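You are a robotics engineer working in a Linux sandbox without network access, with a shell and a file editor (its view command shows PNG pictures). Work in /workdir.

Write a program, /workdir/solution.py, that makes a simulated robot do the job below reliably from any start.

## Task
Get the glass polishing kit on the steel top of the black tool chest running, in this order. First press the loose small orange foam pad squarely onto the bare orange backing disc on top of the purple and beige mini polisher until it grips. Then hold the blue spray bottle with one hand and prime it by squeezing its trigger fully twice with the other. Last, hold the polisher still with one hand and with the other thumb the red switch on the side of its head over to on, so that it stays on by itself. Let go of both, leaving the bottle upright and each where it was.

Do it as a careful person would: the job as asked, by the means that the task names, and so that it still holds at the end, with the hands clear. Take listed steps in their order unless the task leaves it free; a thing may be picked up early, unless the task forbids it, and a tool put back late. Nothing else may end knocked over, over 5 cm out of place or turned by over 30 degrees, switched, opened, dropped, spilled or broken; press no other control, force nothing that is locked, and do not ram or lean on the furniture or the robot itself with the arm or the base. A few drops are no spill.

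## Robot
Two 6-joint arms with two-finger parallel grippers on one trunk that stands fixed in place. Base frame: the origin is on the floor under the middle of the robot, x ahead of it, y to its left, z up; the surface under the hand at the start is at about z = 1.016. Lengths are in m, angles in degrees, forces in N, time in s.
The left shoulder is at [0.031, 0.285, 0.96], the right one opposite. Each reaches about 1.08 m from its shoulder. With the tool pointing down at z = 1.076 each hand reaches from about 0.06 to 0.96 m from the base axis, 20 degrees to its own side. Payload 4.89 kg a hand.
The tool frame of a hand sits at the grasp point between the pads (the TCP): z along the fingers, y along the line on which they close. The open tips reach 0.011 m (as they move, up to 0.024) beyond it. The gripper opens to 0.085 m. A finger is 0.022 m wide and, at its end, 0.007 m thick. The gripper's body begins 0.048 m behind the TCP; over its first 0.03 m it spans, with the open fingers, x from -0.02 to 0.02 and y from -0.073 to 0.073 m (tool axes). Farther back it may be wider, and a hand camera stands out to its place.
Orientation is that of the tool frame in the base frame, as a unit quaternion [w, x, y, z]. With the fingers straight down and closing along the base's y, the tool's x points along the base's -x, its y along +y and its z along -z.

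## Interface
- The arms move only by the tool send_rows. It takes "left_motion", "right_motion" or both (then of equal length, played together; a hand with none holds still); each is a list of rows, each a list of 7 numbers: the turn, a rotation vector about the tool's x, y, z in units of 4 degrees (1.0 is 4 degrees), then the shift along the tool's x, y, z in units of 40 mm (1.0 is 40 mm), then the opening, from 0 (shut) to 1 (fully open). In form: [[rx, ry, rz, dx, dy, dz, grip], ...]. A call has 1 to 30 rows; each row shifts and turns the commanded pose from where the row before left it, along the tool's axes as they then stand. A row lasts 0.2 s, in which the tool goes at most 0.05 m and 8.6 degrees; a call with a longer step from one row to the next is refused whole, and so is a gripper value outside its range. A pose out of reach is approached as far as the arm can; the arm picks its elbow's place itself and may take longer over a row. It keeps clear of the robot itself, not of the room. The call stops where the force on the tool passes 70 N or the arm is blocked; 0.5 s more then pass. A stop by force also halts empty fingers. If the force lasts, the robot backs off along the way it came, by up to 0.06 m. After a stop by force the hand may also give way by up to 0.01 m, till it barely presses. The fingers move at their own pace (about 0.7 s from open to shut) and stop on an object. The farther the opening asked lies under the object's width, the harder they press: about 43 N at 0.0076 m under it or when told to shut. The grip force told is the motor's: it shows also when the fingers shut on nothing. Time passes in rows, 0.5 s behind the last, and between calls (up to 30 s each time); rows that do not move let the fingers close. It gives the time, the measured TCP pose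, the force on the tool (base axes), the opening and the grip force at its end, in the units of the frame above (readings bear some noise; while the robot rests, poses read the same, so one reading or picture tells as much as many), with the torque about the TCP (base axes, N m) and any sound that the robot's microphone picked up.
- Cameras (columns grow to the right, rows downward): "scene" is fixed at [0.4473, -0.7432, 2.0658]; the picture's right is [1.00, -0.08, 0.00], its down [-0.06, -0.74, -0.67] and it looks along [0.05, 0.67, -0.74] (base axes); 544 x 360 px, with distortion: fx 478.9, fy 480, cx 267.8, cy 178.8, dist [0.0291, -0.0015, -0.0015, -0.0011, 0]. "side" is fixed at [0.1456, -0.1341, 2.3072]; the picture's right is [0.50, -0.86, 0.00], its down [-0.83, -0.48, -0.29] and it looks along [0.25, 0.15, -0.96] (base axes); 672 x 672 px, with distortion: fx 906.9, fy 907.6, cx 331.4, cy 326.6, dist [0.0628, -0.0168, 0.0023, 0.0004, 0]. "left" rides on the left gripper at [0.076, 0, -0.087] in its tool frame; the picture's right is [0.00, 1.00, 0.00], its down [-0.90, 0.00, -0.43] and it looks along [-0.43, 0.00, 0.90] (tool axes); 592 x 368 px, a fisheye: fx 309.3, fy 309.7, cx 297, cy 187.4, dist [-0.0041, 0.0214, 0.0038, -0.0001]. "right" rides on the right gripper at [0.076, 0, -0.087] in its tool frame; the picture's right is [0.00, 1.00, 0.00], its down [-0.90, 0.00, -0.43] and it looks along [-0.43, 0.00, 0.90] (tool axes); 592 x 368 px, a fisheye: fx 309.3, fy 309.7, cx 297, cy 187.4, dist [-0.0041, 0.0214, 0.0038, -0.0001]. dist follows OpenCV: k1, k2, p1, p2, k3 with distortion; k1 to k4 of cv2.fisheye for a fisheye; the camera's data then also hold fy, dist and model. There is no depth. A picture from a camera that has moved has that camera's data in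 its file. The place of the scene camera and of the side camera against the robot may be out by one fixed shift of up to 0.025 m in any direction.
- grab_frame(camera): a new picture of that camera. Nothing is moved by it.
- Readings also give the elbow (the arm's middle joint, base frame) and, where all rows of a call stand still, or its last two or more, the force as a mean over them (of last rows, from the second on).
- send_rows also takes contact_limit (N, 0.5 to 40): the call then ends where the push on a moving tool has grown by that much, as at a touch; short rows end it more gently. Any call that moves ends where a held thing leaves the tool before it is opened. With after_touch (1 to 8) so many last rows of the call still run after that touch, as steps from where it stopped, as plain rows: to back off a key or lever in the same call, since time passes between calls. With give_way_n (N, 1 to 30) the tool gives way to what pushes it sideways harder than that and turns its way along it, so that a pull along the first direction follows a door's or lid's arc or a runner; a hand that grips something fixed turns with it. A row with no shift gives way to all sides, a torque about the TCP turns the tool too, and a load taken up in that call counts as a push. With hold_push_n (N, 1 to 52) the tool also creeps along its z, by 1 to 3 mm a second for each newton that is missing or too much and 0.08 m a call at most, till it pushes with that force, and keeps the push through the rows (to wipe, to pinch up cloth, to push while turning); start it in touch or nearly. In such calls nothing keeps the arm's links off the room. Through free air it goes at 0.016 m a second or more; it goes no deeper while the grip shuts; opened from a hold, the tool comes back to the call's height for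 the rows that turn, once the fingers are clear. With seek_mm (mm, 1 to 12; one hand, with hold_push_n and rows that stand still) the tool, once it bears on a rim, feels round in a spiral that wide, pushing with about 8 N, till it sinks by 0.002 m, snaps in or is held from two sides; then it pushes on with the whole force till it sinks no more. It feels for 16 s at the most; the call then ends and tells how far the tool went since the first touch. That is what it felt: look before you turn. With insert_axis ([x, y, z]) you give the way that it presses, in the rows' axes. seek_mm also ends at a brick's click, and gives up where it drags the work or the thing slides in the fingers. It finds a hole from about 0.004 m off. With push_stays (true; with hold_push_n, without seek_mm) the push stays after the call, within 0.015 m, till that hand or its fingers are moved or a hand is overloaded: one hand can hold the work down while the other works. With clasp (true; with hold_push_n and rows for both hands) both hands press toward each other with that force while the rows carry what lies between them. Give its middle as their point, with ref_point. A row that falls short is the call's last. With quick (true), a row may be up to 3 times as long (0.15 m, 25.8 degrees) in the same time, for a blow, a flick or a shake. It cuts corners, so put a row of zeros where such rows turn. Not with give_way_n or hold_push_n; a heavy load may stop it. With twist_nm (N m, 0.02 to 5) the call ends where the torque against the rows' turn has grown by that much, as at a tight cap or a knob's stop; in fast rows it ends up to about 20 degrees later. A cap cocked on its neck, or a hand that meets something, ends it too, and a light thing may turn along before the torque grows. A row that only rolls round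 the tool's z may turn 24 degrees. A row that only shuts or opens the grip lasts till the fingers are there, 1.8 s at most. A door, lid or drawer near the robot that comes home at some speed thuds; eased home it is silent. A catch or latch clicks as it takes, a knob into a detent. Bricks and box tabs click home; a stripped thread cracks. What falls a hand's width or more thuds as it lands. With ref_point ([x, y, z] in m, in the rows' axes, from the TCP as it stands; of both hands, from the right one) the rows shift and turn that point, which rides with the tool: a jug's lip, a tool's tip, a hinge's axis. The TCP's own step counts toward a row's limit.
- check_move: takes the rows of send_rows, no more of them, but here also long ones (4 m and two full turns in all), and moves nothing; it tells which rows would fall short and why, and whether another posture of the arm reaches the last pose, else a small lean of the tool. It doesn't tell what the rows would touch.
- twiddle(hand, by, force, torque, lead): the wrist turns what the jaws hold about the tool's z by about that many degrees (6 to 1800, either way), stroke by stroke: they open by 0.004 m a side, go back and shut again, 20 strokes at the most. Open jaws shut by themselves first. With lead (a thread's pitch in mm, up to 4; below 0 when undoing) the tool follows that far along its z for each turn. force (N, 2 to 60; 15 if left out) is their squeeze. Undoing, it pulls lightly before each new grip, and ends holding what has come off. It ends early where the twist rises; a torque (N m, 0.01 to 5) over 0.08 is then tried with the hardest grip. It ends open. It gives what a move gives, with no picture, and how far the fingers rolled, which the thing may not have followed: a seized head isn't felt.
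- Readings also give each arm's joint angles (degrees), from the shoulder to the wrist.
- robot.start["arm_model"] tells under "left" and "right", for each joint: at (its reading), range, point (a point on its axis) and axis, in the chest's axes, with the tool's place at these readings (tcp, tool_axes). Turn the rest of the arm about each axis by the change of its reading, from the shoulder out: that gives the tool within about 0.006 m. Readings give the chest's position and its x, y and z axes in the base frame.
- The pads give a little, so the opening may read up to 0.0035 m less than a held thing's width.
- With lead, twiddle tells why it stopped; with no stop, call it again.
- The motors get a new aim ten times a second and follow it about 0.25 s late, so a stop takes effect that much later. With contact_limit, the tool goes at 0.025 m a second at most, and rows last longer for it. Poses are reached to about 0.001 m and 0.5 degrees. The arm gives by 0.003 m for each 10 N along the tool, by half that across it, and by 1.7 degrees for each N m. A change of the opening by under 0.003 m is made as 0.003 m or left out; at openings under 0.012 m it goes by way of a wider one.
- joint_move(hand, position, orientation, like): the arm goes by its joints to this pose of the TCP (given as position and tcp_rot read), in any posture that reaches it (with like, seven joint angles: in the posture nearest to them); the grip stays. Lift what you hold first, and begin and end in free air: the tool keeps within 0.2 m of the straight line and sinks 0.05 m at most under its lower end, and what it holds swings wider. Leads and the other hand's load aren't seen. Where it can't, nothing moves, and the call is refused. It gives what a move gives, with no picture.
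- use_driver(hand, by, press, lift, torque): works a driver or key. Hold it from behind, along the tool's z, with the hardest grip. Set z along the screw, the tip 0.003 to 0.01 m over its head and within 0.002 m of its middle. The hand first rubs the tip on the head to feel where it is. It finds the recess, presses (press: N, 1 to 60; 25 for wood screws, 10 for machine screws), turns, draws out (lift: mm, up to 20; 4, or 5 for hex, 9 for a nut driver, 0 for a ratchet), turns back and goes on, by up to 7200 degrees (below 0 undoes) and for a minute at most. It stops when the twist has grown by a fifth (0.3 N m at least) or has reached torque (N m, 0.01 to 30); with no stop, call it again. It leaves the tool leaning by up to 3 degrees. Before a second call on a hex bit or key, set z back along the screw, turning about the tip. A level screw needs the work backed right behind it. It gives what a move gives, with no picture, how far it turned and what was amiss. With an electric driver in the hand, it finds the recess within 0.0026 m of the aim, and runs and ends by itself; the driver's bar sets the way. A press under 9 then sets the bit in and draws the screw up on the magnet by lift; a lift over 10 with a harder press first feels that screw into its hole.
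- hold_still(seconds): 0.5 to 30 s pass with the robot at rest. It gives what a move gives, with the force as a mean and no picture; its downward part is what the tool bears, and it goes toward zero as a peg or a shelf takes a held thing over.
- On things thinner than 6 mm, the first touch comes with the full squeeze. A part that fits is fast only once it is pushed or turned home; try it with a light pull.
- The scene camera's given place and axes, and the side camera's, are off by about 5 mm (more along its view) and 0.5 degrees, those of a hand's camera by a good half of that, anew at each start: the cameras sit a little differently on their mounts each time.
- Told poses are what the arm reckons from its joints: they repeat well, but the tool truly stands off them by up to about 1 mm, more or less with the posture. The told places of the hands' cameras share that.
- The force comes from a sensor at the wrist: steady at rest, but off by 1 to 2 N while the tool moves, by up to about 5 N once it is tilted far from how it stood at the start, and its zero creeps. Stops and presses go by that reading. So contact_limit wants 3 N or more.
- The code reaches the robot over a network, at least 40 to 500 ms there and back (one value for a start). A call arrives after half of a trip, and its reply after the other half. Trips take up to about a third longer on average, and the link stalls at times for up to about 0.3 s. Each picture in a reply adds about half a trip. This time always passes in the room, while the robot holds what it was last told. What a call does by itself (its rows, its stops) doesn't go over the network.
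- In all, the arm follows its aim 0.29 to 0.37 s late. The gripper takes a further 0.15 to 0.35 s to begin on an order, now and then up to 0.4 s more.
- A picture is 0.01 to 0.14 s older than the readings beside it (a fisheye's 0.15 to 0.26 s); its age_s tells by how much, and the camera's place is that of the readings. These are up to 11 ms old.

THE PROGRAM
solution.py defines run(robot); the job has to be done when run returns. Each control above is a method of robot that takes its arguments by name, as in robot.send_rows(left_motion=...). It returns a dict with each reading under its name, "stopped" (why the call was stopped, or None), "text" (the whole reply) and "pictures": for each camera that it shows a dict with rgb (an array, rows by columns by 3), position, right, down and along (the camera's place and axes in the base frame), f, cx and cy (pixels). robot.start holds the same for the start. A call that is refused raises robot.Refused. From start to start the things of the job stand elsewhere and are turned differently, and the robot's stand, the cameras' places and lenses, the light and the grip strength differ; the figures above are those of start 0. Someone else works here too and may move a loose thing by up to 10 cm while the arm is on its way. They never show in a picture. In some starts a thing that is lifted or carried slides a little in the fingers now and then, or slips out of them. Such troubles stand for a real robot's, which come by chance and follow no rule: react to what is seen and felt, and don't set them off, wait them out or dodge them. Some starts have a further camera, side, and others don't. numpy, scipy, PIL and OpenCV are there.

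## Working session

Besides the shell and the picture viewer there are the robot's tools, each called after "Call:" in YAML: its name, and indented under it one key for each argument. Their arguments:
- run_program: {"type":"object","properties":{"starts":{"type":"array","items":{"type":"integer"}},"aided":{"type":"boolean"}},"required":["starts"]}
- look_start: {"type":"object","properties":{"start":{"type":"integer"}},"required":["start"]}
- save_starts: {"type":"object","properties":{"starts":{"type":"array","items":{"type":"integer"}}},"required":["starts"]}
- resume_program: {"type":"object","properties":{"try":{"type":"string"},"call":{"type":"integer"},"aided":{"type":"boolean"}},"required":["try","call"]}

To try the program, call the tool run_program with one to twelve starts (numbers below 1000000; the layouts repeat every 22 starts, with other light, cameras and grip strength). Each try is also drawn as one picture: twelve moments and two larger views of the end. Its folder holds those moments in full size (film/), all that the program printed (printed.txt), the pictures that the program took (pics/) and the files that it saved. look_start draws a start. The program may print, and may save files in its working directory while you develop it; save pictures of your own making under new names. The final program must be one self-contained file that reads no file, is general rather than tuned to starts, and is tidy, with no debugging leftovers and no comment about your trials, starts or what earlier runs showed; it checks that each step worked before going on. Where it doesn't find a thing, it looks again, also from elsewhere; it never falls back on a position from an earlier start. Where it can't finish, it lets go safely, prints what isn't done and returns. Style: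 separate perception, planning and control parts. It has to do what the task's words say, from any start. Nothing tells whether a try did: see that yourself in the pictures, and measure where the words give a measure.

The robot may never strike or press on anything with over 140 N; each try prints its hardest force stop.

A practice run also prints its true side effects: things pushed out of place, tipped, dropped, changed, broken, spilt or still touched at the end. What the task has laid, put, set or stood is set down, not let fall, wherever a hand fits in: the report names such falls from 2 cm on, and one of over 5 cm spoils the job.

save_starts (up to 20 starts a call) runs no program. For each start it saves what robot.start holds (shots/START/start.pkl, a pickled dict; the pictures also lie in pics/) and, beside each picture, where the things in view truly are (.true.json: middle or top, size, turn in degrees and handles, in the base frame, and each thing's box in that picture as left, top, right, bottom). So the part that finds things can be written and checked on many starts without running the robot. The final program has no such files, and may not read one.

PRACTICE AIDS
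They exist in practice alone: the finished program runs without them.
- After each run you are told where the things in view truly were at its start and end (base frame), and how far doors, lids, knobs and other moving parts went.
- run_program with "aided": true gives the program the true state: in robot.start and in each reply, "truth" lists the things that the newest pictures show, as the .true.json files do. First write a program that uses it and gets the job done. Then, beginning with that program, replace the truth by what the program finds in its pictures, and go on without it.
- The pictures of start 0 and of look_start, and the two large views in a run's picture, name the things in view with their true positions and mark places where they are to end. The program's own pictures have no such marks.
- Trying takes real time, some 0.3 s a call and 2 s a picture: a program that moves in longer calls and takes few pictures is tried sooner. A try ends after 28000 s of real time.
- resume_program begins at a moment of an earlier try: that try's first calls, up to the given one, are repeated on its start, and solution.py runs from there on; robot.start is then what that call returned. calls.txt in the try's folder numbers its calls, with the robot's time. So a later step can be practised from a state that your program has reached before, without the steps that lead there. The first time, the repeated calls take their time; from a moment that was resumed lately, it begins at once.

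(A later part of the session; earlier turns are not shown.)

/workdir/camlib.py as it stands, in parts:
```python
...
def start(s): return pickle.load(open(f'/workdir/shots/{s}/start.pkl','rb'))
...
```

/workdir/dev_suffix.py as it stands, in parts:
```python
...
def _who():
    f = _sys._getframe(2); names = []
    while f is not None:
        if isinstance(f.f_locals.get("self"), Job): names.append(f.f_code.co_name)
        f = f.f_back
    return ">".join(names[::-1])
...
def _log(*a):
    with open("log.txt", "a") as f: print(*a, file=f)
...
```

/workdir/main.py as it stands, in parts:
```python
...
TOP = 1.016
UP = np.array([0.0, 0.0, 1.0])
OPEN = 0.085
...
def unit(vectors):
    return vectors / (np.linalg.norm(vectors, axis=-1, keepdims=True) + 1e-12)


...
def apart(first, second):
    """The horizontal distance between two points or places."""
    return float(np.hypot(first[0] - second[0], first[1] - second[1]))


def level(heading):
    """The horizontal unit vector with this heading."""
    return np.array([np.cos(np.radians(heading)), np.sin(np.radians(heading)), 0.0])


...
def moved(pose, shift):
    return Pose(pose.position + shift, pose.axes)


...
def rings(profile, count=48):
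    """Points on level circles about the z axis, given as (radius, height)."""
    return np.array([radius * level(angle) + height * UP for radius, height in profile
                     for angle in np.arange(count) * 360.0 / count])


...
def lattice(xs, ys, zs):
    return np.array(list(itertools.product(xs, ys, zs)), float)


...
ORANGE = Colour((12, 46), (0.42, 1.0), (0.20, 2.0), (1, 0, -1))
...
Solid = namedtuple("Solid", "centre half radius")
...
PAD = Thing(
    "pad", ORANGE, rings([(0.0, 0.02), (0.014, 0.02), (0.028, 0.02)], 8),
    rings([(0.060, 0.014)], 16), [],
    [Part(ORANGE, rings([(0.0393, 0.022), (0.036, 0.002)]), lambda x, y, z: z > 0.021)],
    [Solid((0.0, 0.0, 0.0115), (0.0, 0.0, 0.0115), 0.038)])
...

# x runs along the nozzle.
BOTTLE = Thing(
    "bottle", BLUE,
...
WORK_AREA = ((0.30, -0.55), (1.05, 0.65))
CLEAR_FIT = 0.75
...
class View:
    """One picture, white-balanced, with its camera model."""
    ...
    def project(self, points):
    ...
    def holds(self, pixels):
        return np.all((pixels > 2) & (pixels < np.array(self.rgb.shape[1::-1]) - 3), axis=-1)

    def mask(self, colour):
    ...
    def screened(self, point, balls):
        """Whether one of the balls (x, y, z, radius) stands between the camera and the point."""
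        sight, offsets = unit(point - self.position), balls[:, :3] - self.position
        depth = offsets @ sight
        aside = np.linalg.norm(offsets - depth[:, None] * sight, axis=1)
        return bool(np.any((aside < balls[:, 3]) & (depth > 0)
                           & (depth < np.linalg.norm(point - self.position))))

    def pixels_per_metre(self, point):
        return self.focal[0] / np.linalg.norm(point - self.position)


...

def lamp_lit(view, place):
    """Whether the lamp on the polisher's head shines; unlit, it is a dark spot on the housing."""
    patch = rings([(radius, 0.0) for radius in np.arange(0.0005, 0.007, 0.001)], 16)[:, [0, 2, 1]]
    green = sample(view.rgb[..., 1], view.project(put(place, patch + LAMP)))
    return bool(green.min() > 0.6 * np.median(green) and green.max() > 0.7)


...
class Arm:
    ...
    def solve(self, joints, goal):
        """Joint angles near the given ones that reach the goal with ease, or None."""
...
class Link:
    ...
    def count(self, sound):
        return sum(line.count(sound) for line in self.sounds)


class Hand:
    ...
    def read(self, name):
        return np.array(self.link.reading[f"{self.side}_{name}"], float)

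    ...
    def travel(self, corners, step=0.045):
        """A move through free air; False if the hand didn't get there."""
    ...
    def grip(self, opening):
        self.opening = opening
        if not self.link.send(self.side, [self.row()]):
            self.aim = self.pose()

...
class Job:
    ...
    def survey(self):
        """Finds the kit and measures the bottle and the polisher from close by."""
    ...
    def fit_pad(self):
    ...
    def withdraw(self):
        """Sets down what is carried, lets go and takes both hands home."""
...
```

```bash
cd /workdir && grep -c DROP runs/021_start1/log.txt; cat > probe_drop.py <<'EOF'


# ---- development: open the fingers on the last leg to the disc ----
_todo = []
_carry = Job.carry
def _truth(job):
    out = []
    for c in ("right", "scene"):
        T = job.link.robot.grab_frame(camera=c)["truth"]; out += T["things"] if isinstance(T, dict) else T
    return [{k: v for k, v in t.items() if k not in ("box", "name")} for t in out if t["name"] == "small cutting pad"][:1]
def carry(self, goal):
    if _todo and _who().endswith("lay_pad") and apart(self.right.aim.position, goal.position) > 0.09:
        d = _todo.pop(0)
        way = unit(self.right.aim.position - goal.position)
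        self.right.travel([moved(goal, d * way)], 0.025)
        self.right.grip(OPEN); self.right.grip(OPEN)
        _log("   DROP at %.0f mm" % (1e3 * d), _truth(self))
        raise Slipped
    return _carry(self, goal)
Job.carry = carry
def run(robot):
    job = Job(robot)
    r = np.random.default_rng(int(np.asarray(robot.start["pictures"]["scene"]["rgb"], np.int64).sum()))
    _todo.extend(r.uniform(0.02, 0.072, 4))
    try:
        job.survey(); job.fit_pad(); print("fitted")
    except Unfinished as e:
        print("stopped", e)
    job.withdraw()
EOF
cat main.py dev_suffix.py probe_drop.py > solution.py && python3 -c "import solution" && echo ok
```

```text
0
ok
```

Call:
run_program:
  starts: [1,3,4,9,15]
  aided: true

```text
start 1: the program ran to its end; ended at 158 s after 90 calls; force stops 0; side effects: small pad tipped; picture: runs/022_start1/film.png
truly, at the start (base frame, m): mini polisher backing plate middle [0.7, -0.07, 1.108], turned to 0.0 degrees (shut 0.0, open 360.0); glass cleaner spray bottle middle [0.735, 0.361, 1.128], turned 92.0 degrees; spray trigger middle [0.737, 0.326, 1.192], turned to -0.0 degrees (shut 0.0, open 18.0); mini polisher middle [0.7, 0.031, 1.058], turned -90.0 degrees; mini polisher switch middle [0.659, -0.07, 1.046], turned to -7.0 degrees (shut -7.0, open 7.0); pack charge button middle [0.688, 0.151, 1.12], slid to -0.0 (shut 0.0, open 0.003); battery pack two middle [0.7, 0.121, 1.088], turned -90.0 degrees; mini polisher speed dial middle [0.7, 0.191, 1.038], turned to 0.0 degrees (shut 0.0, open 135.0); chest key middle [0.57, -0.258, 1.02], turned -90.0 degrees; chest lock knob middle [0.479, -0.035, 0.947], turned to 0.0 degrees (shut 0.0, open 90.0)
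truly, at the end (base frame, m): mini polisher backing plate middle [0.7, -0.07, 1.108], turned to -0.0 degrees (shut 0.0, open 360.0); glass cleaner spray bottle middle [0.735, 0.361, 1.128], turned 92.0 degrees; spray trigger middle [0.737, 0.326, 1.192], turned to -0.0 degrees (shut 0.0, open 18.0); mini polisher middle [0.7, 0.031, 1.058], turned -90.0 degrees; mini polisher switch middle [0.659, -0.07, 1.046], turned to -7.0 degrees (shut -7.0, open 7.0); chest key middle [0.57, -0.258, 1.02], turned -90.0 degrees; pack charge button middle [0.688, 0.151, 1.12], slid to -0.0 (shut 0.0, open 0.003)
truly, parts that move: mini polisher backing plate turns from 0 (shut) to 360 (open) degrees: 0 at the start, 0 to 0 on the way, -0 at the end; spray trigger turns from 0 (shut) to 18 (open) degrees: -0 at the start, -0 to -0 on the way, -0 at the end; mini polisher switch turns from -7 (shut) to 7 (open) degrees: -7 at the start, -7 to -7 on the way, -7 at the end; pack charge button slides from 0 (shut) to 3 (open) mm: -0 at the start, -0 to -0 on the way, -0 at the end; mini polisher speed dial turns from 0 (shut) to 135 (open) degrees: 0 at the start, 0 to 0 on the way, 0 at the end; chest lock knob turns from 0 (shut) to 90 (open) degrees: 0 at the start, 0 to 0 on the way, 0 at the end; tablet power key slides from 0 (shut) to 3 (open) mm: -0 at the start, -0 to -0 on the way, -0 at the end; wide top chest drawer slides from 0 (shut) to 464 (open) mm: 0 at the start, 0 to 0 on the way, 0 at the end
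stopped the pad can't be measured

start 3: the program ran to its end; ended at 148 s after 111 calls; force stops 0; side effects: small pad tipped; picture: runs/022_start3/film.png
truly, at the start (base frame, m): mini polisher backing plate middle [0.65, -0.12, 1.108], turned to 0.0 degrees (shut 0.0, open 360.0); glass cleaner spray bottle middle [0.505, 0.156, 1.128], turned 50.0 degrees; spray trigger middle [0.483, 0.13, 1.192], turned to -0.0 degrees (shut 0.0, open 18.0); mini polisher middle [0.65, -0.019, 1.058], turned -90.0 degrees; mini polisher switch middle [0.609, -0.12, 1.046], turned to -7.0 degrees (shut -7.0, open 7.0); chest key middle [0.52, -0.308, 1.02], turned -90.0 degrees; pack charge button middle [0.638, 0.101, 1.12], slid to -0.0 (shut 0.0, open 0.003); battery pack two middle [0.65, 0.071, 1.088], turned -90.0 degrees; chest lock knob middle [0.429, -0.085, 0.947], turned to 0.0 degrees (shut 0.0, open 90.0); mini polisher speed dial middle [0.65, 0.141, 1.038], turned to 0.0 degrees (shut 0.0, open 135.0)
truly, at the end (base frame, m): mini polisher backing plate middle [0.65, -0.12, 1.108], turned to -0.0 degrees (shut 0.0, open 360.0); glass cleaner spray bottle middle [0.505, 0.156, 1.128], turned 50.0 degrees; spray trigger middle [0.483, 0.13, 1.192], turned to -0.0 degrees (shut 0.0, open 18.0); mini polisher middle [0.65, -0.019, 1.058], turned -90.0 degrees; mini polisher switch middle [0.609, -0.12, 1.046], turned to -7.0 degrees (shut -7.0, open 7.0); chest key middle [0.52, -0.308, 1.02], turned -90.0 degrees; pack charge button middle [0.638, 0.101, 1.12], slid to -0.0 (shut 0.0, open 0.003); chest lock knob middle [0.429, -0.085, 0.947], turned to 0.0 degrees (shut 0.0, open 90.0)
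truly, parts that move: mini polisher backing plate turns from 0 (shut) to 360 (open) degrees: 0 at the start, 0 to 0 on the way, -0 at the end; spray trigger turns from 0 (shut) to 18 (open) degrees: -0 at the start, -0 to -0 on the way, -0 at the end; mini polisher switch turns from -7 (shut) to 7 (open) degrees: -7 at the start, -7 to -7 on the way, -7 at the end; pack charge button slides from 0 (shut) to 3 (open) mm: -0 at the start, -0 to -0 on the way, -0 at the end; chest lock knob turns from 0 (shut) to 90 (open) degrees: 0 at the start, 0 to 0 on the way, 0 at the end; mini polisher speed dial turns from 0 (shut) to 135 (open) degrees: 0 at the start, 0 to 0 on the way, 0 at the end; tablet power key slides from 0 (shut) to 3 (open) mm: -0 at the start, -0 to -0 on the way, -0 at the end; wide top chest drawer slides from 0 (shut) to 464 (open) mm: 0 at the start, 0 to 0 on the way, 0 at the end
stopped the pad can't be measured

start 4: the program ran to its end; ended at 128 s after 109 calls; force stops 0; side effects: small pad tipped; picture: runs/022_start4/film.png
truly, at the start (base frame, m): mini polisher backing plate middle [0.6, -0.07, 1.108], turned to 0.0 degrees (shut 0.0, open 360.0); glass cleaner spray bottle middle [0.432, 0.165, 1.128], turned 107.0 degrees; spray trigger middle [0.442, 0.132, 1.192], turned to -0.0 degrees (shut 0.0, open 18.0); mini polisher middle [0.6, 0.031, 1.058], turned -90.0 degrees; mini polisher switch middle [0.559, -0.07, 1.046], turned to -7.0 degrees (shut -7.0, open 7.0); pack charge button middle [0.588, 0.151, 1.12], slid to -0.0 (shut 0.0, open 0.003); battery pack two middle [0.6, 0.121, 1.088], turned -90.0 degrees; mini polisher speed dial middle [0.6, 0.191, 1.038], turned to 0.0 degrees (shut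 0.0, open 135.0); chest key middle [0.47, -0.258, 1.02], turned -90.0 degrees; chest lock knob middle [0.379, -0.035, 0.947], turned to 0.0 degrees (shut 0.0, open 90.0)
truly, at the end (base frame, m): mini polisher backing plate middle [0.6, -0.07, 1.108], turned to -0.0 degrees (shut 0.0, open 360.0); glass cleaner spray bottle middle [0.432, 0.165, 1.128], turned 107.0 degrees; spray trigger middle [0.442, 0.132, 1.192], turned to -0.0 degrees (shut 0.0, open 18.0); mini polisher middle [0.6, 0.031, 1.058], turned -90.0 degrees; mini polisher switch middle [0.559, -0.07, 1.046], turned to -7.0 degrees (shut -7.0, open 7.0); chest key middle [0.47, -0.258, 1.02], turned -90.0 degrees; pack charge button middle [0.588, 0.151, 1.12], slid to -0.0 (shut 0.0, open 0.003); battery pack two middle [0.6, 0.121, 1.088], turned -90.0 degrees; mini polisher speed dial middle [0.6, 0.191, 1.038], turned to 0.0 degrees (shut 0.0, open 135.0); small cutting pad middle [0.678, -0.337, 1.053], turned -84.0 degrees; chest lock knob middle [0.379, -0.035, 0.947], turned to 0.0 degrees (shut 0.0, open 90.0)
truly, parts that move: mini polisher backing plate turns from 0 (shut) to 360 (open) degrees: 0 at the start, 0 to 0 on the way, -0 at the end; spray trigger turns from 0 (shut) to 18 (open) degrees: -0 at the start, -0 to -0 on the way, -0 at the end; mini polisher switch turns from -7 (shut) to 7 (open) degrees: -7 at the start, -7 to -7 on the way, -7 at the end; pack charge button slides from 0 (shut) to 3 (open) mm: -0 at the start, -0 to -0 on the way, -0 at the end; mini polisher speed dial turns from 0 (shut) to 135 (open) degrees: 0 at the start, 0 to 0 on the way, 0 at the end; chest lock knob turns from 0 (shut) to 90 (open) degrees: 0 at the start, 0 to 0 on the way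, 0 at the end; tablet power key slides from 0 (shut) to 3 (open) mm: -0 at the start, -0 to -0 on the way, -0 at the end; wide top chest drawer slides from 0 (shut) to 464 (open) mm: 0 at the start, 0 to 0 on the way, 0 at the end
stopped the pad can't be measured

start 9: the program ran to its end; ended at 130 s after 114 calls; force stops 0; side effects: small pad tipped; picture: runs/022_start9/film.png
truly, at the start (base frame, m): mini polisher backing plate middle [0.65, -0.07, 1.108], turned to 0.0 degrees (shut 0.0, open 360.0); glass cleaner spray bottle middle [0.611, 0.355, 1.128], turned 89.0 degrees; spray trigger middle [0.61, 0.321, 1.192], turned to -0.0 degrees (shut 0.0, open 18.0); mini polisher middle [0.65, 0.03, 1.058], turned -90.0 degrees; mini polisher switch middle [0.609, -0.07, 1.046], turned to -7.0 degrees (shut -7.0, open 7.0); chest key middle [0.52, -0.259, 1.02], turned -90.0 degrees; pack charge button middle [0.638, 0.151, 1.12], slid to -0.0 (shut 0.0, open 0.003); chest lock knob middle [0.429, -0.035, 0.947], turned to 0.0 degrees (shut 0.0, open 90.0); battery pack two middle [0.65, 0.121, 1.088], turned -90.0 degrees; mini polisher speed dial middle [0.65, 0.191, 1.038], turned to 0.0 degrees (shut 0.0, open 135.0)
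truly, at the end (base frame, m): mini polisher backing plate middle [0.65, -0.07, 1.108], turned to -0.0 degrees (shut 0.0, open 360.0); glass cleaner spray bottle middle [0.611, 0.355, 1.128], turned 89.0 degrees; spray trigger middle [0.61, 0.321, 1.192], turned to -0.0 degrees (shut 0.0, open 18.0); mini polisher middle [0.65, 0.03, 1.058], turned -90.0 degrees; mini polisher switch middle [0.609, -0.07, 1.046], turned to -7.0 degrees (shut -7.0, open 7.0); chest key middle [0.52, -0.259, 1.02], turned -90.0 degrees; pack charge button middle [0.638, 0.151, 1.12], slid to -0.0 (shut 0.0, open 0.003); small cutting pad middle [0.69, -0.18, 1.053], turned 62.0 degrees; battery pack two middle [0.65, 0.121, 1.088], turned -90.0 degrees; mini polisher speed dial middle [0.65, 0.191, 1.038], turned to 0.0 degrees (shut 0.0, open 135.0); chest lock knob middle [0.429, -0.035, 0.947], turned to 0.0 degrees (shut 0.0, open 90.0)
truly, parts that move: mini polisher backing plate turns from 0 (shut) to 360 (open) degrees: 0 at the start, 0 to 0 on the way, -0 at the end; spray trigger turns from 0 (shut) to 18 (open) degrees: -0 at the start, -0 to -0 on the way, -0 at the end; mini polisher switch turns from -7 (shut) to 7 (open) degrees: -7 at the start, -7 to -7 on the way, -7 at the end; pack charge button slides from 0 (shut) to 3 (open) mm: -0 at the start, -0 to -0 on the way, -0 at the end; chest lock knob turns from 0 (shut) to 90 (open) degrees: 0 at the start, 0 to 0 on the way, 0 at the end; mini polisher speed dial turns from 0 (shut) to 135 (open) degrees: 0 at the start, 0 to 0 on the way, 0 at the end; tablet power key slides from 0 (shut) to 3 (open) mm: -0 at the start, -0 to -0 on the way, -0 at the end; wide top chest drawer slides from 0 (shut) to 464 (open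) mm: 0 at the start, 0 to 0 on the way, 0 at the end
stopped the pad can't be measured

start 15: the program ran to its end; ended at 125 s after 111 calls; force stops 0; side effects: small pad tipped; picture: runs/022_start15/film.png
truly, at the start (base frame, m): mini polisher backing plate middle [0.7, -0.12, 1.108], turned to 0.0 degrees (shut 0.0, open 360.0); glass cleaner spray bottle middle [0.584, 0.221, 1.128], turned 72.0 degrees; spray trigger middle [0.573, 0.188, 1.192], turned to -0.0 degrees (shut 0.0, open 18.0); mini polisher middle [0.7, -0.02, 1.058], turned -90.0 degrees; mini polisher switch middle [0.659, -0.12, 1.046], turned to -7.0 degrees (shut -7.0, open 7.0); chest key middle [0.57, -0.309, 1.02], turned -90.0 degrees; chest lock knob middle [0.479, -0.085, 0.947], turned to 0.0 degrees (shut 0.0, open 90.0); pack charge button middle [0.688, 0.101, 1.12], slid to -0.0 (shut 0.0, open 0.003); battery pack two middle [0.7, 0.071, 1.088], turned -90.0 degrees; mini polisher speed dial middle [0.7, 0.141, 1.038], turned to 0.0 degrees (shut 0.0, open 135.0)
truly, at the end (base frame, m): mini polisher backing plate middle [0.7, -0.12, 1.108], turned to -0.0 degrees (shut 0.0, open 360.0); glass cleaner spray bottle middle [0.584, 0.221, 1.128], turned 72.0 degrees; spray trigger middle [0.573, 0.188, 1.192], turned to -0.0 degrees (shut 0.0, open 18.0); mini polisher middle [0.7, -0.02, 1.058], turned -90.0 degrees; mini polisher switch middle [0.659, -0.12, 1.046], turned to -7.0 degrees (shut -7.0, open 7.0); chest key middle [0.57, -0.309, 1.02], turned -90.0 degrees; chest lock knob middle [0.479, -0.085, 0.947], turned to 0.0 degrees (shut 0.0, open 90.0)
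truly, parts that move: mini polisher backing plate turns from 0 (shut) to 360 (open) degrees: 0 at the start, 0 to 0 on the way, -0 at the end; spray trigger turns from 0 (shut) to 18 (open) degrees: -0 at the start, -0 to -0 on the way, -0 at the end; mini polisher switch turns from -7 (shut) to 7 (open) degrees: -7 at the start, -7 to -7 on the way, -7 at the end; chest lock knob turns from 0 (shut) to 90 (open) degrees: 0 at the start, 0 to 0 on the way, 0 at the end; pack charge button slides from 0 (shut) to 3 (open) mm: -0 at the start, -0 to -0 on the way, -0 at the end; mini polisher speed dial turns from 0 (shut) to 135 (open) degrees: 0 at the start, 0 to 0 on the way, 0 at the end; tablet power key slides from 0 (shut) to 3 (open) mm: -0 at the start, -0 to -0 on the way, -0 at the end; wide top chest drawer slides from 0 (shut) to 464 (open) mm: 0 at the start, 0 to 0 on the way, 0 at the end
stopped the pad can't be measured
```

```bash
cd /workdir && for f in runs/022_*/log.txt; do echo == $f; grep DROP $f | cut -c1-260; done; ls runs/022_start9/pics | tail -30 | tr '\n' ' '; cat mont.py | head -20
```

```text
== runs/022_start1/log.txt
   DROP at 40 mm [{'centre': [0.807, 0.004, 1.054], 'size': [0.077, 0.075, 0.023], 'yaw': 65.0, 'tilt': 90, 'foot_top_z': [1.003, 1.104]}]
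== runs/022_start15/log.txt
   DROP at 47 mm [{'centre': [0.756, -0.372, 1.054], 'size': [0.077, 0.075, 0.023], 'yaw': -91.0, 'tilt': 90, 'foot_top_z': [1.006, 1.102]}]
== runs/022_start3/log.txt
   DROP at 41 mm [{'centre': [0.782, -0.175, 1.027], 'size': [0.077, 0.075, 0.023], 'yaw': -146.0, 'tilt': 180, 'foot_top_z': [1.016, 1.039]}]
== runs/022_start4/log.txt
   DROP at 48 mm [{'centre': [0.678, -0.337, 1.054], 'size': [0.077, 0.075, 0.023], 'yaw': -84.0, 'tilt': 90, 'foot_top_z': [1.016, 1.091]}]
== runs/022_start9/log.txt
   DROP at 69 mm [{'centre': [0.69, -0.179, 1.054], 'size': [0.077, 0.075, 0.023], 'yaw': 62.0, 'tilt': 90, 'foot_top_z': [1.0, 1.107]}]
103_side.json 103_side.png 105_right.json 105_right.png 106_scene.json 106_scene.png 107_side.json 107_side.png 111_scene.json 111_scene.png 112_right.json 112_right.png 113_left.json 113_left.png 114_side.json 114_side.png 118_right.json 118_right.png 119_scene.json 119_scene.png 120_side.json 120_side.png 123_scene.json 123_scene.png 124_right.json 124_right.png 125_left.json 125_left.png 126_side.json 126_side.png import pickle, numpy as np, cv2
for cam in ['scene','side','left','right']:
    ims=[]
    for s in range(22):
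        d=pickle.load(open(f'shots/{s}/start.pkl','rb'))
        p=d['pictures'][cam]
        im=p['rgb'][:,:,::-1].copy()
        if cam in('scene','side'): print(s,cam,im.shape,p['position'],p['along'],p['f'])
        h,w=im.shape[:2]
        W,H=(480,320) if cam!='side' else (400,400)
        sc=min(W/w,H/h)
        im=cv2.resize(im,None,fx=sc,fy=sc,interpolation=cv2.INTER_AREA)
        c=np.zeros((H,W,3),np.uint8); c[:im.shape[0],:im.shape[1]]=im[:H,:W]
        cv2.putText(c,str(s),(5,20),0,0.7,(0,255,0),2)
        ims.append(c)
    ims+= [np.zeros_like(ims[0])]*2
    for k in range(2):
        cv2.imwrite(f'v/m_{cam}{k}.jpg',np.vstack([np.hstack(ims[k*12+r*4:k*12+r*4+4]) for r in range(3)]))
```

```bash
cd /workdir && python3 - <<'EOF'
import glob,cv2,numpy as np,json,main as M
truth={1:(0.807,0.004,1.054),15:(0.756,-0.372,1.054),3:(0.782,-0.175,1.027),4:(0.678,-0.337,1.054),9:(0.69,-0.179,1.054)}
rows=[]
for s,c in truth.items():
    fs=sorted(glob.glob(f'runs/022_start{s}/pics/*.png'))
    fs=[f for f in fs if int(f.split('/')[-1][:3])>30]
    out=[]
    for f in fs:
        j=json.load(open(f[:-4]+'.json')); im=cv2.imread(f)
        j['rgb']=im[:,:,::-1]; v=M.View('x',j); p=v.project(np.array(c)); sc=v.pixels_per_metre(np.array(c))
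        if not v.holds(p) or (np.array(c)-v.position)@v.axes[:,2]<0: continue
        key=np.round(v.position,2).tolist()
        if any(key==k for k,_,_ in out): continue
        r=int(0.075*sc); crop=cv2.getRectSubPix(im,(2*r,2*r),tuple(map(float,p))); crop=cv2.resize(crop,(160,160),interpolation=cv2.INTER_CUBIC)
        cv2.putText(crop,f'{s} '+f.split('/')[-1][:-4],(2,12),0,0.4,(0,255,0),1); out.append((key,sc,crop))
    out=[o[2] for o in out][:7]; out+=[np.zeros((160,160,3),np.uint8)]*(7-len(out)); rows.append(np.hstack(out))
cv2.imwrite('v/edge.png',np.vstack(rows))
EOF
```

```text
(no output)
```

View /workdir/v/edge.png

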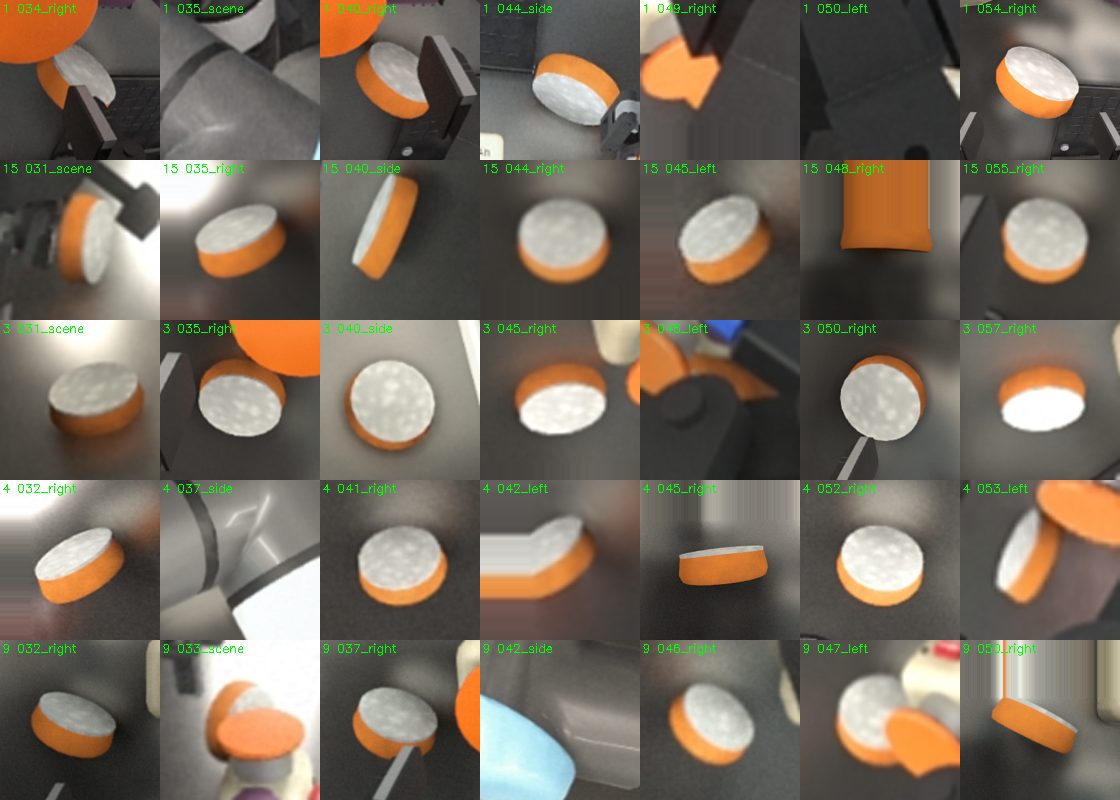

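```bash
cd /workdir && cp main.py main_v6.py && python3 - <<'EOF'
p='main.py'; s=open(p).read()
def rep(a,b):
    global s
    assert s.count(a)==1,(s.count(a),a)
    s=s.replace(a,b)
rep('''# x runs along the nozzle.
''','''# The ways in which a fallen pad can lie: its middle, and the direction that its white felt faces.
Lie = namedtuple("Lie", "middle felt")
LIES = [Lie((TOP + 0.0115) * UP, -UP), Lie((TOP + 0.0115) * UP, UP)]
LIES += [Lie((TOP + 0.038) * UP, level(heading)) for heading in range(0, 360, 8)]
TUMBLED_PAD = PAD._replace(solids=[Solid((0.0, 0.0, 0.038), (0.012, 0.038, 0.038), 0.0)])

# x runs along the nozzle.
''')
rep('''def lamp_lit(view, place):''','''def pad_silhouette(view, lie):
    """Where in the picture a pad that lies like this shows orange."""
    across = unit(np.cross(lie.felt, (0.6, 0.0, 0.8)))
    circle = rings([(1.0, 0.0)], 24) @ np.array([across, np.cross(lie.felt, across), lie.felt])
    foam, felt = (view.project(lie.middle + radius * circle + offset * lie.felt)
                  for radius, offset in ((0.0393, -0.0105), (0.0365, 0.0100)))
    layers = [(np.vstack([foam, felt]), 1)]
    if lie.felt @ (view.position - lie.middle) > 0.010:
        layers.append((felt, 0))
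    image = np.zeros(view.rgb.shape[:2], np.uint8)
    for pixels, value in layers:
        cv2.fillConvexPoly(image, cv2.convexHull(np.int32(16 * pixels)), value, shift=4)
    return image


def centroid(image):
    moments = cv2.moments(image, binaryImage=True)
    return np.array([moments["m10"], moments["m01"]]) / max(moments["m00"], 1.0)


def match_lie(view, blob, lie):
    """Slides a pad that lies like this onto the blob: (how well they overlap, where it lies)."""
    slope = (view.project(lie.middle + 0.001 * np.eye(3)[:2]) - view.project(lie.middle)).T / 0.001
    target = centroid(blob)
    for _ in range(3):
        shift = np.linalg.solve(slope, target - centroid(pad_silhouette(view, lie)))
        lie = lie._replace(middle=lie.middle + np.r_[np.clip(shift, -0.04, 0.04), 0.0])
    drawn = pad_silhouette(view, lie)
    return np.count_nonzero(drawn & blob) / np.count_nonzero(drawn | blob), lie


def fallen_pad(views, screens):
    """How and where on the top the pad lies, going by the orange blobs that fit it; or None."""
    spots = lattice(*(np.arange(low, high, 0.01) for low, high in zip(*WORK_AREA)), [TOP + 0.025])
    fits = []
    for view in views:
        _, labels, stats, centres = cv2.connectedComponentsWithStats(np.uint8(view.mask(ORANGE)))
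        pixels = view.project(spots)
        for label in range(1, len(stats)):
            misses = np.linalg.norm(pixels - centres[label], axis=1)
            near = spots[misses.argmin()]
            scale = view.pixels_per_metre(near)
            if (misses.min() < 0.01 * scale and 0.0004 < stats[label, 4] / scale ** 2 < 0.009
                    and not view.screened(near, screens)):
                blob = np.uint8(labels == label)
                fits.append([match_lie(view, blob, Lie(lie.middle + near * (1, 1, 0), lie.felt))
                             for lie in LIES])
    votes = [(overlap ** 6 + sum(o ** 6 for o, like in same if apart(like.middle, lie.middle) < 0.05),
              lie) for same in zip(*fits) for overlap, lie in same if overlap > CLEAR_FIT]
    return max(votes, key=lambda vote: vote[0])[1] if votes else None


def lamp_lit(view, place):''')
open(p,'w').write(s)
EOF
cat > t_lie.py <<'EOF'
import glob,cv2,numpy as np,json,time,main as M
np.set_printoptions(precision=3,suppress=True)
truth={1:(0.807,0.004,65,(.7,-.07)),15:(0.756,-0.372,-91,(.7,-.12)),3:(0.782,-0.175,None,(.65,-.12)),4:(0.678,-0.337,-84,(.6,-.07)),9:(0.69,-0.179,62,(.65,-.07))}
def d(l,c): return 'None' if l is None else '%s %s'%('flat' if l.felt[2]<-.5 else 'over' if l.felt[2]>.5 else 'edge%.0f'%np.degrees(np.arctan2(l.felt[1],l.felt[0])), np.round(1e3*(l.middle[:2]-c[:2])).astype(int))
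best={}
_m=M.match_lie
def m(v,b,l):
    r=_m(v,b,l); best['o']=max(best.get('o',0),r[0]); return r
M.match_lie=m
for s,c in truth.items():
    fs=[f for f in sorted(glob.glob(f'runs/022_start{s}/pics/*.png')) if int(f.split('/')[-1][:3])>30]
    sc=np.array([[*c[3],M.TOP+.099,.032]]); seen=[]; out=[]; V=[]
    for f in fs:
        j=json.load(open(f[:-4]+'.json')); j['rgb']=cv2.imread(f)[:,:,::-1]; v=M.View(f.split('_')[-1][:-4],j)
        key=np.round(v.position,2).tolist()
        if key in seen and v.camera in M.SIDES or seen.count(key)>1: continue
        seen.append(key); best.clear(); t=time.time(); l=M.fallen_pad([v],sc); V.append(v)
        out.append('%s %s %.2f'%(f.split('/')[-1][:-4],d(l,np.array(c[:2],float)),best.get('o',0)))
    t=time.time(); print(s,c[:3],'ALL',d(M.fallen_pad(V[:7],sc),np.array(c[:2],float)),'%.1fs'%(time.time()-t)); print('   ',' | '.join(out))
EOF
python3 t_lie.py
```

```text
1 (0.807, 0.004, 65) ALL edge160 [ -8 -14] 0.5s
    034_right None 0.00 | 035_scene None 0.00 | 040_right edge152 [ 0 -2] 0.89 | 043_scene None 0.00 | 044_side edge160 [ -8 -14] 0.88 | 049_right None 0.00 | 050_left None 0.34 | 051_side edge152 [ -8 -14] 0.81 | 054_right edge152 [-1  0] 0.82 | 056_right edge-24 [ 0 -5] 0.92 | 063_right None 0.00 | 064_left None 0.56 | 079_right None 0.00 | 080_left None 0.42 | 084_right edge160 [ 0 -9] 0.91
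15 (0.756, -0.372, -91) ALL edge176 [-2  2] 1.2s
    031_scene edge176 [-5 -3] 0.89 | 035_right edge176 [-2  2] 0.91 | 039_scene None 0.26 | 040_side edge176 [-15   7] 0.85 | 044_right None 0.73 | 045_left edge176 [-2  7] 0.84 | 046_side edge176 [-15   7] 0.86 | 048_right edge0 [0 6] 0.92 | 055_right None 0.73 | 056_left None 0.50 | 059_right edge176 [-2  6] 0.82 | 066_right edge-176 [3 2] 0.78 | 067_left edge-176 [ 0 11] 0.92 | 070_right edge0 [0 6] 0.93 | 081_right edge0 [0 6] 0.92 | 092_right edge0 [0 6] 0.89 | 099_right edge-176 [4 2] 0.80 | 103_right edge176 [-3  6] 0.93
3 (0.782, -0.175, None) ALL over [-4  0] 1.0s
    031_scene None 0.59 | 035_right None 0.00 | 039_scene None 0.56 | 040_side None 0.59 | 045_right over [-4  0] 0.84 | 046_left None 0.00 | 047_side None 0.52 | 050_right None 0.62 | 057_right over [-4  1] 0.92 | 058_left None 0.25 | 061_right over [0 0] 0.82 | 068_right None 0.00 | 069_left None 0.00 | 073_right over [1 2] 0.86 | 118_right None 0.65
4 (0.678, -0.337, -84) ALL edge-176 [ 3 -2] 0.8s
    032_right edge-176 [ 3 -2] 0.91 | 036_scene None 0.00 | 037_side None 0.00 | 040_scene None 0.00 | 041_right None 0.71 | 042_left edge-168 [  4 -11] 0.92 | 043_side edge-176 [ 3 18] 0.85 | 045_right edge-176 [2 2] 0.90 | 052_right edge-176 [7 3] 0.78 | 053_left None 0.27 | 056_right edge8 [3 2] 0.92 | 063_right edge-168 [6 1] 0.85 | 064_left edge-160 [ 6 -2] 0.93 | 067_right edge-176 [3 3] 0.84 | 074_right None 0.72 | 100_right edge-176 [3 3] 0.87 | 111_right edge-176 [3 3] 0.90
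9 (0.69, -0.179, 62) ALL edge152 [ 2 -6] 0.5s
    032_right edge152 [ 2 -6] 0.94 | 033_scene None 0.00 | 037_right None 0.63 | 041_scene None 0.00 | 042_side None 0.00 | 046_right edge152 [ 5 -8] 0.92 | 047_left None 0.24 | 048_side edge152 [ 4 14] 0.87 | 050_right edge152 [ 3 -4] 0.96 | 057_right edge152 [ 6 -5] 0.91 | 058_left None 0.25 | 061_right edge152 [ 3 -3] 0.95 | 068_right edge152 [ 3 -7] 0.89 | 069_left None 0.24 | 072_right edge152 [ 3 -5] 0.93 | 112_right edge152 [ 5 -7] 0.91
```

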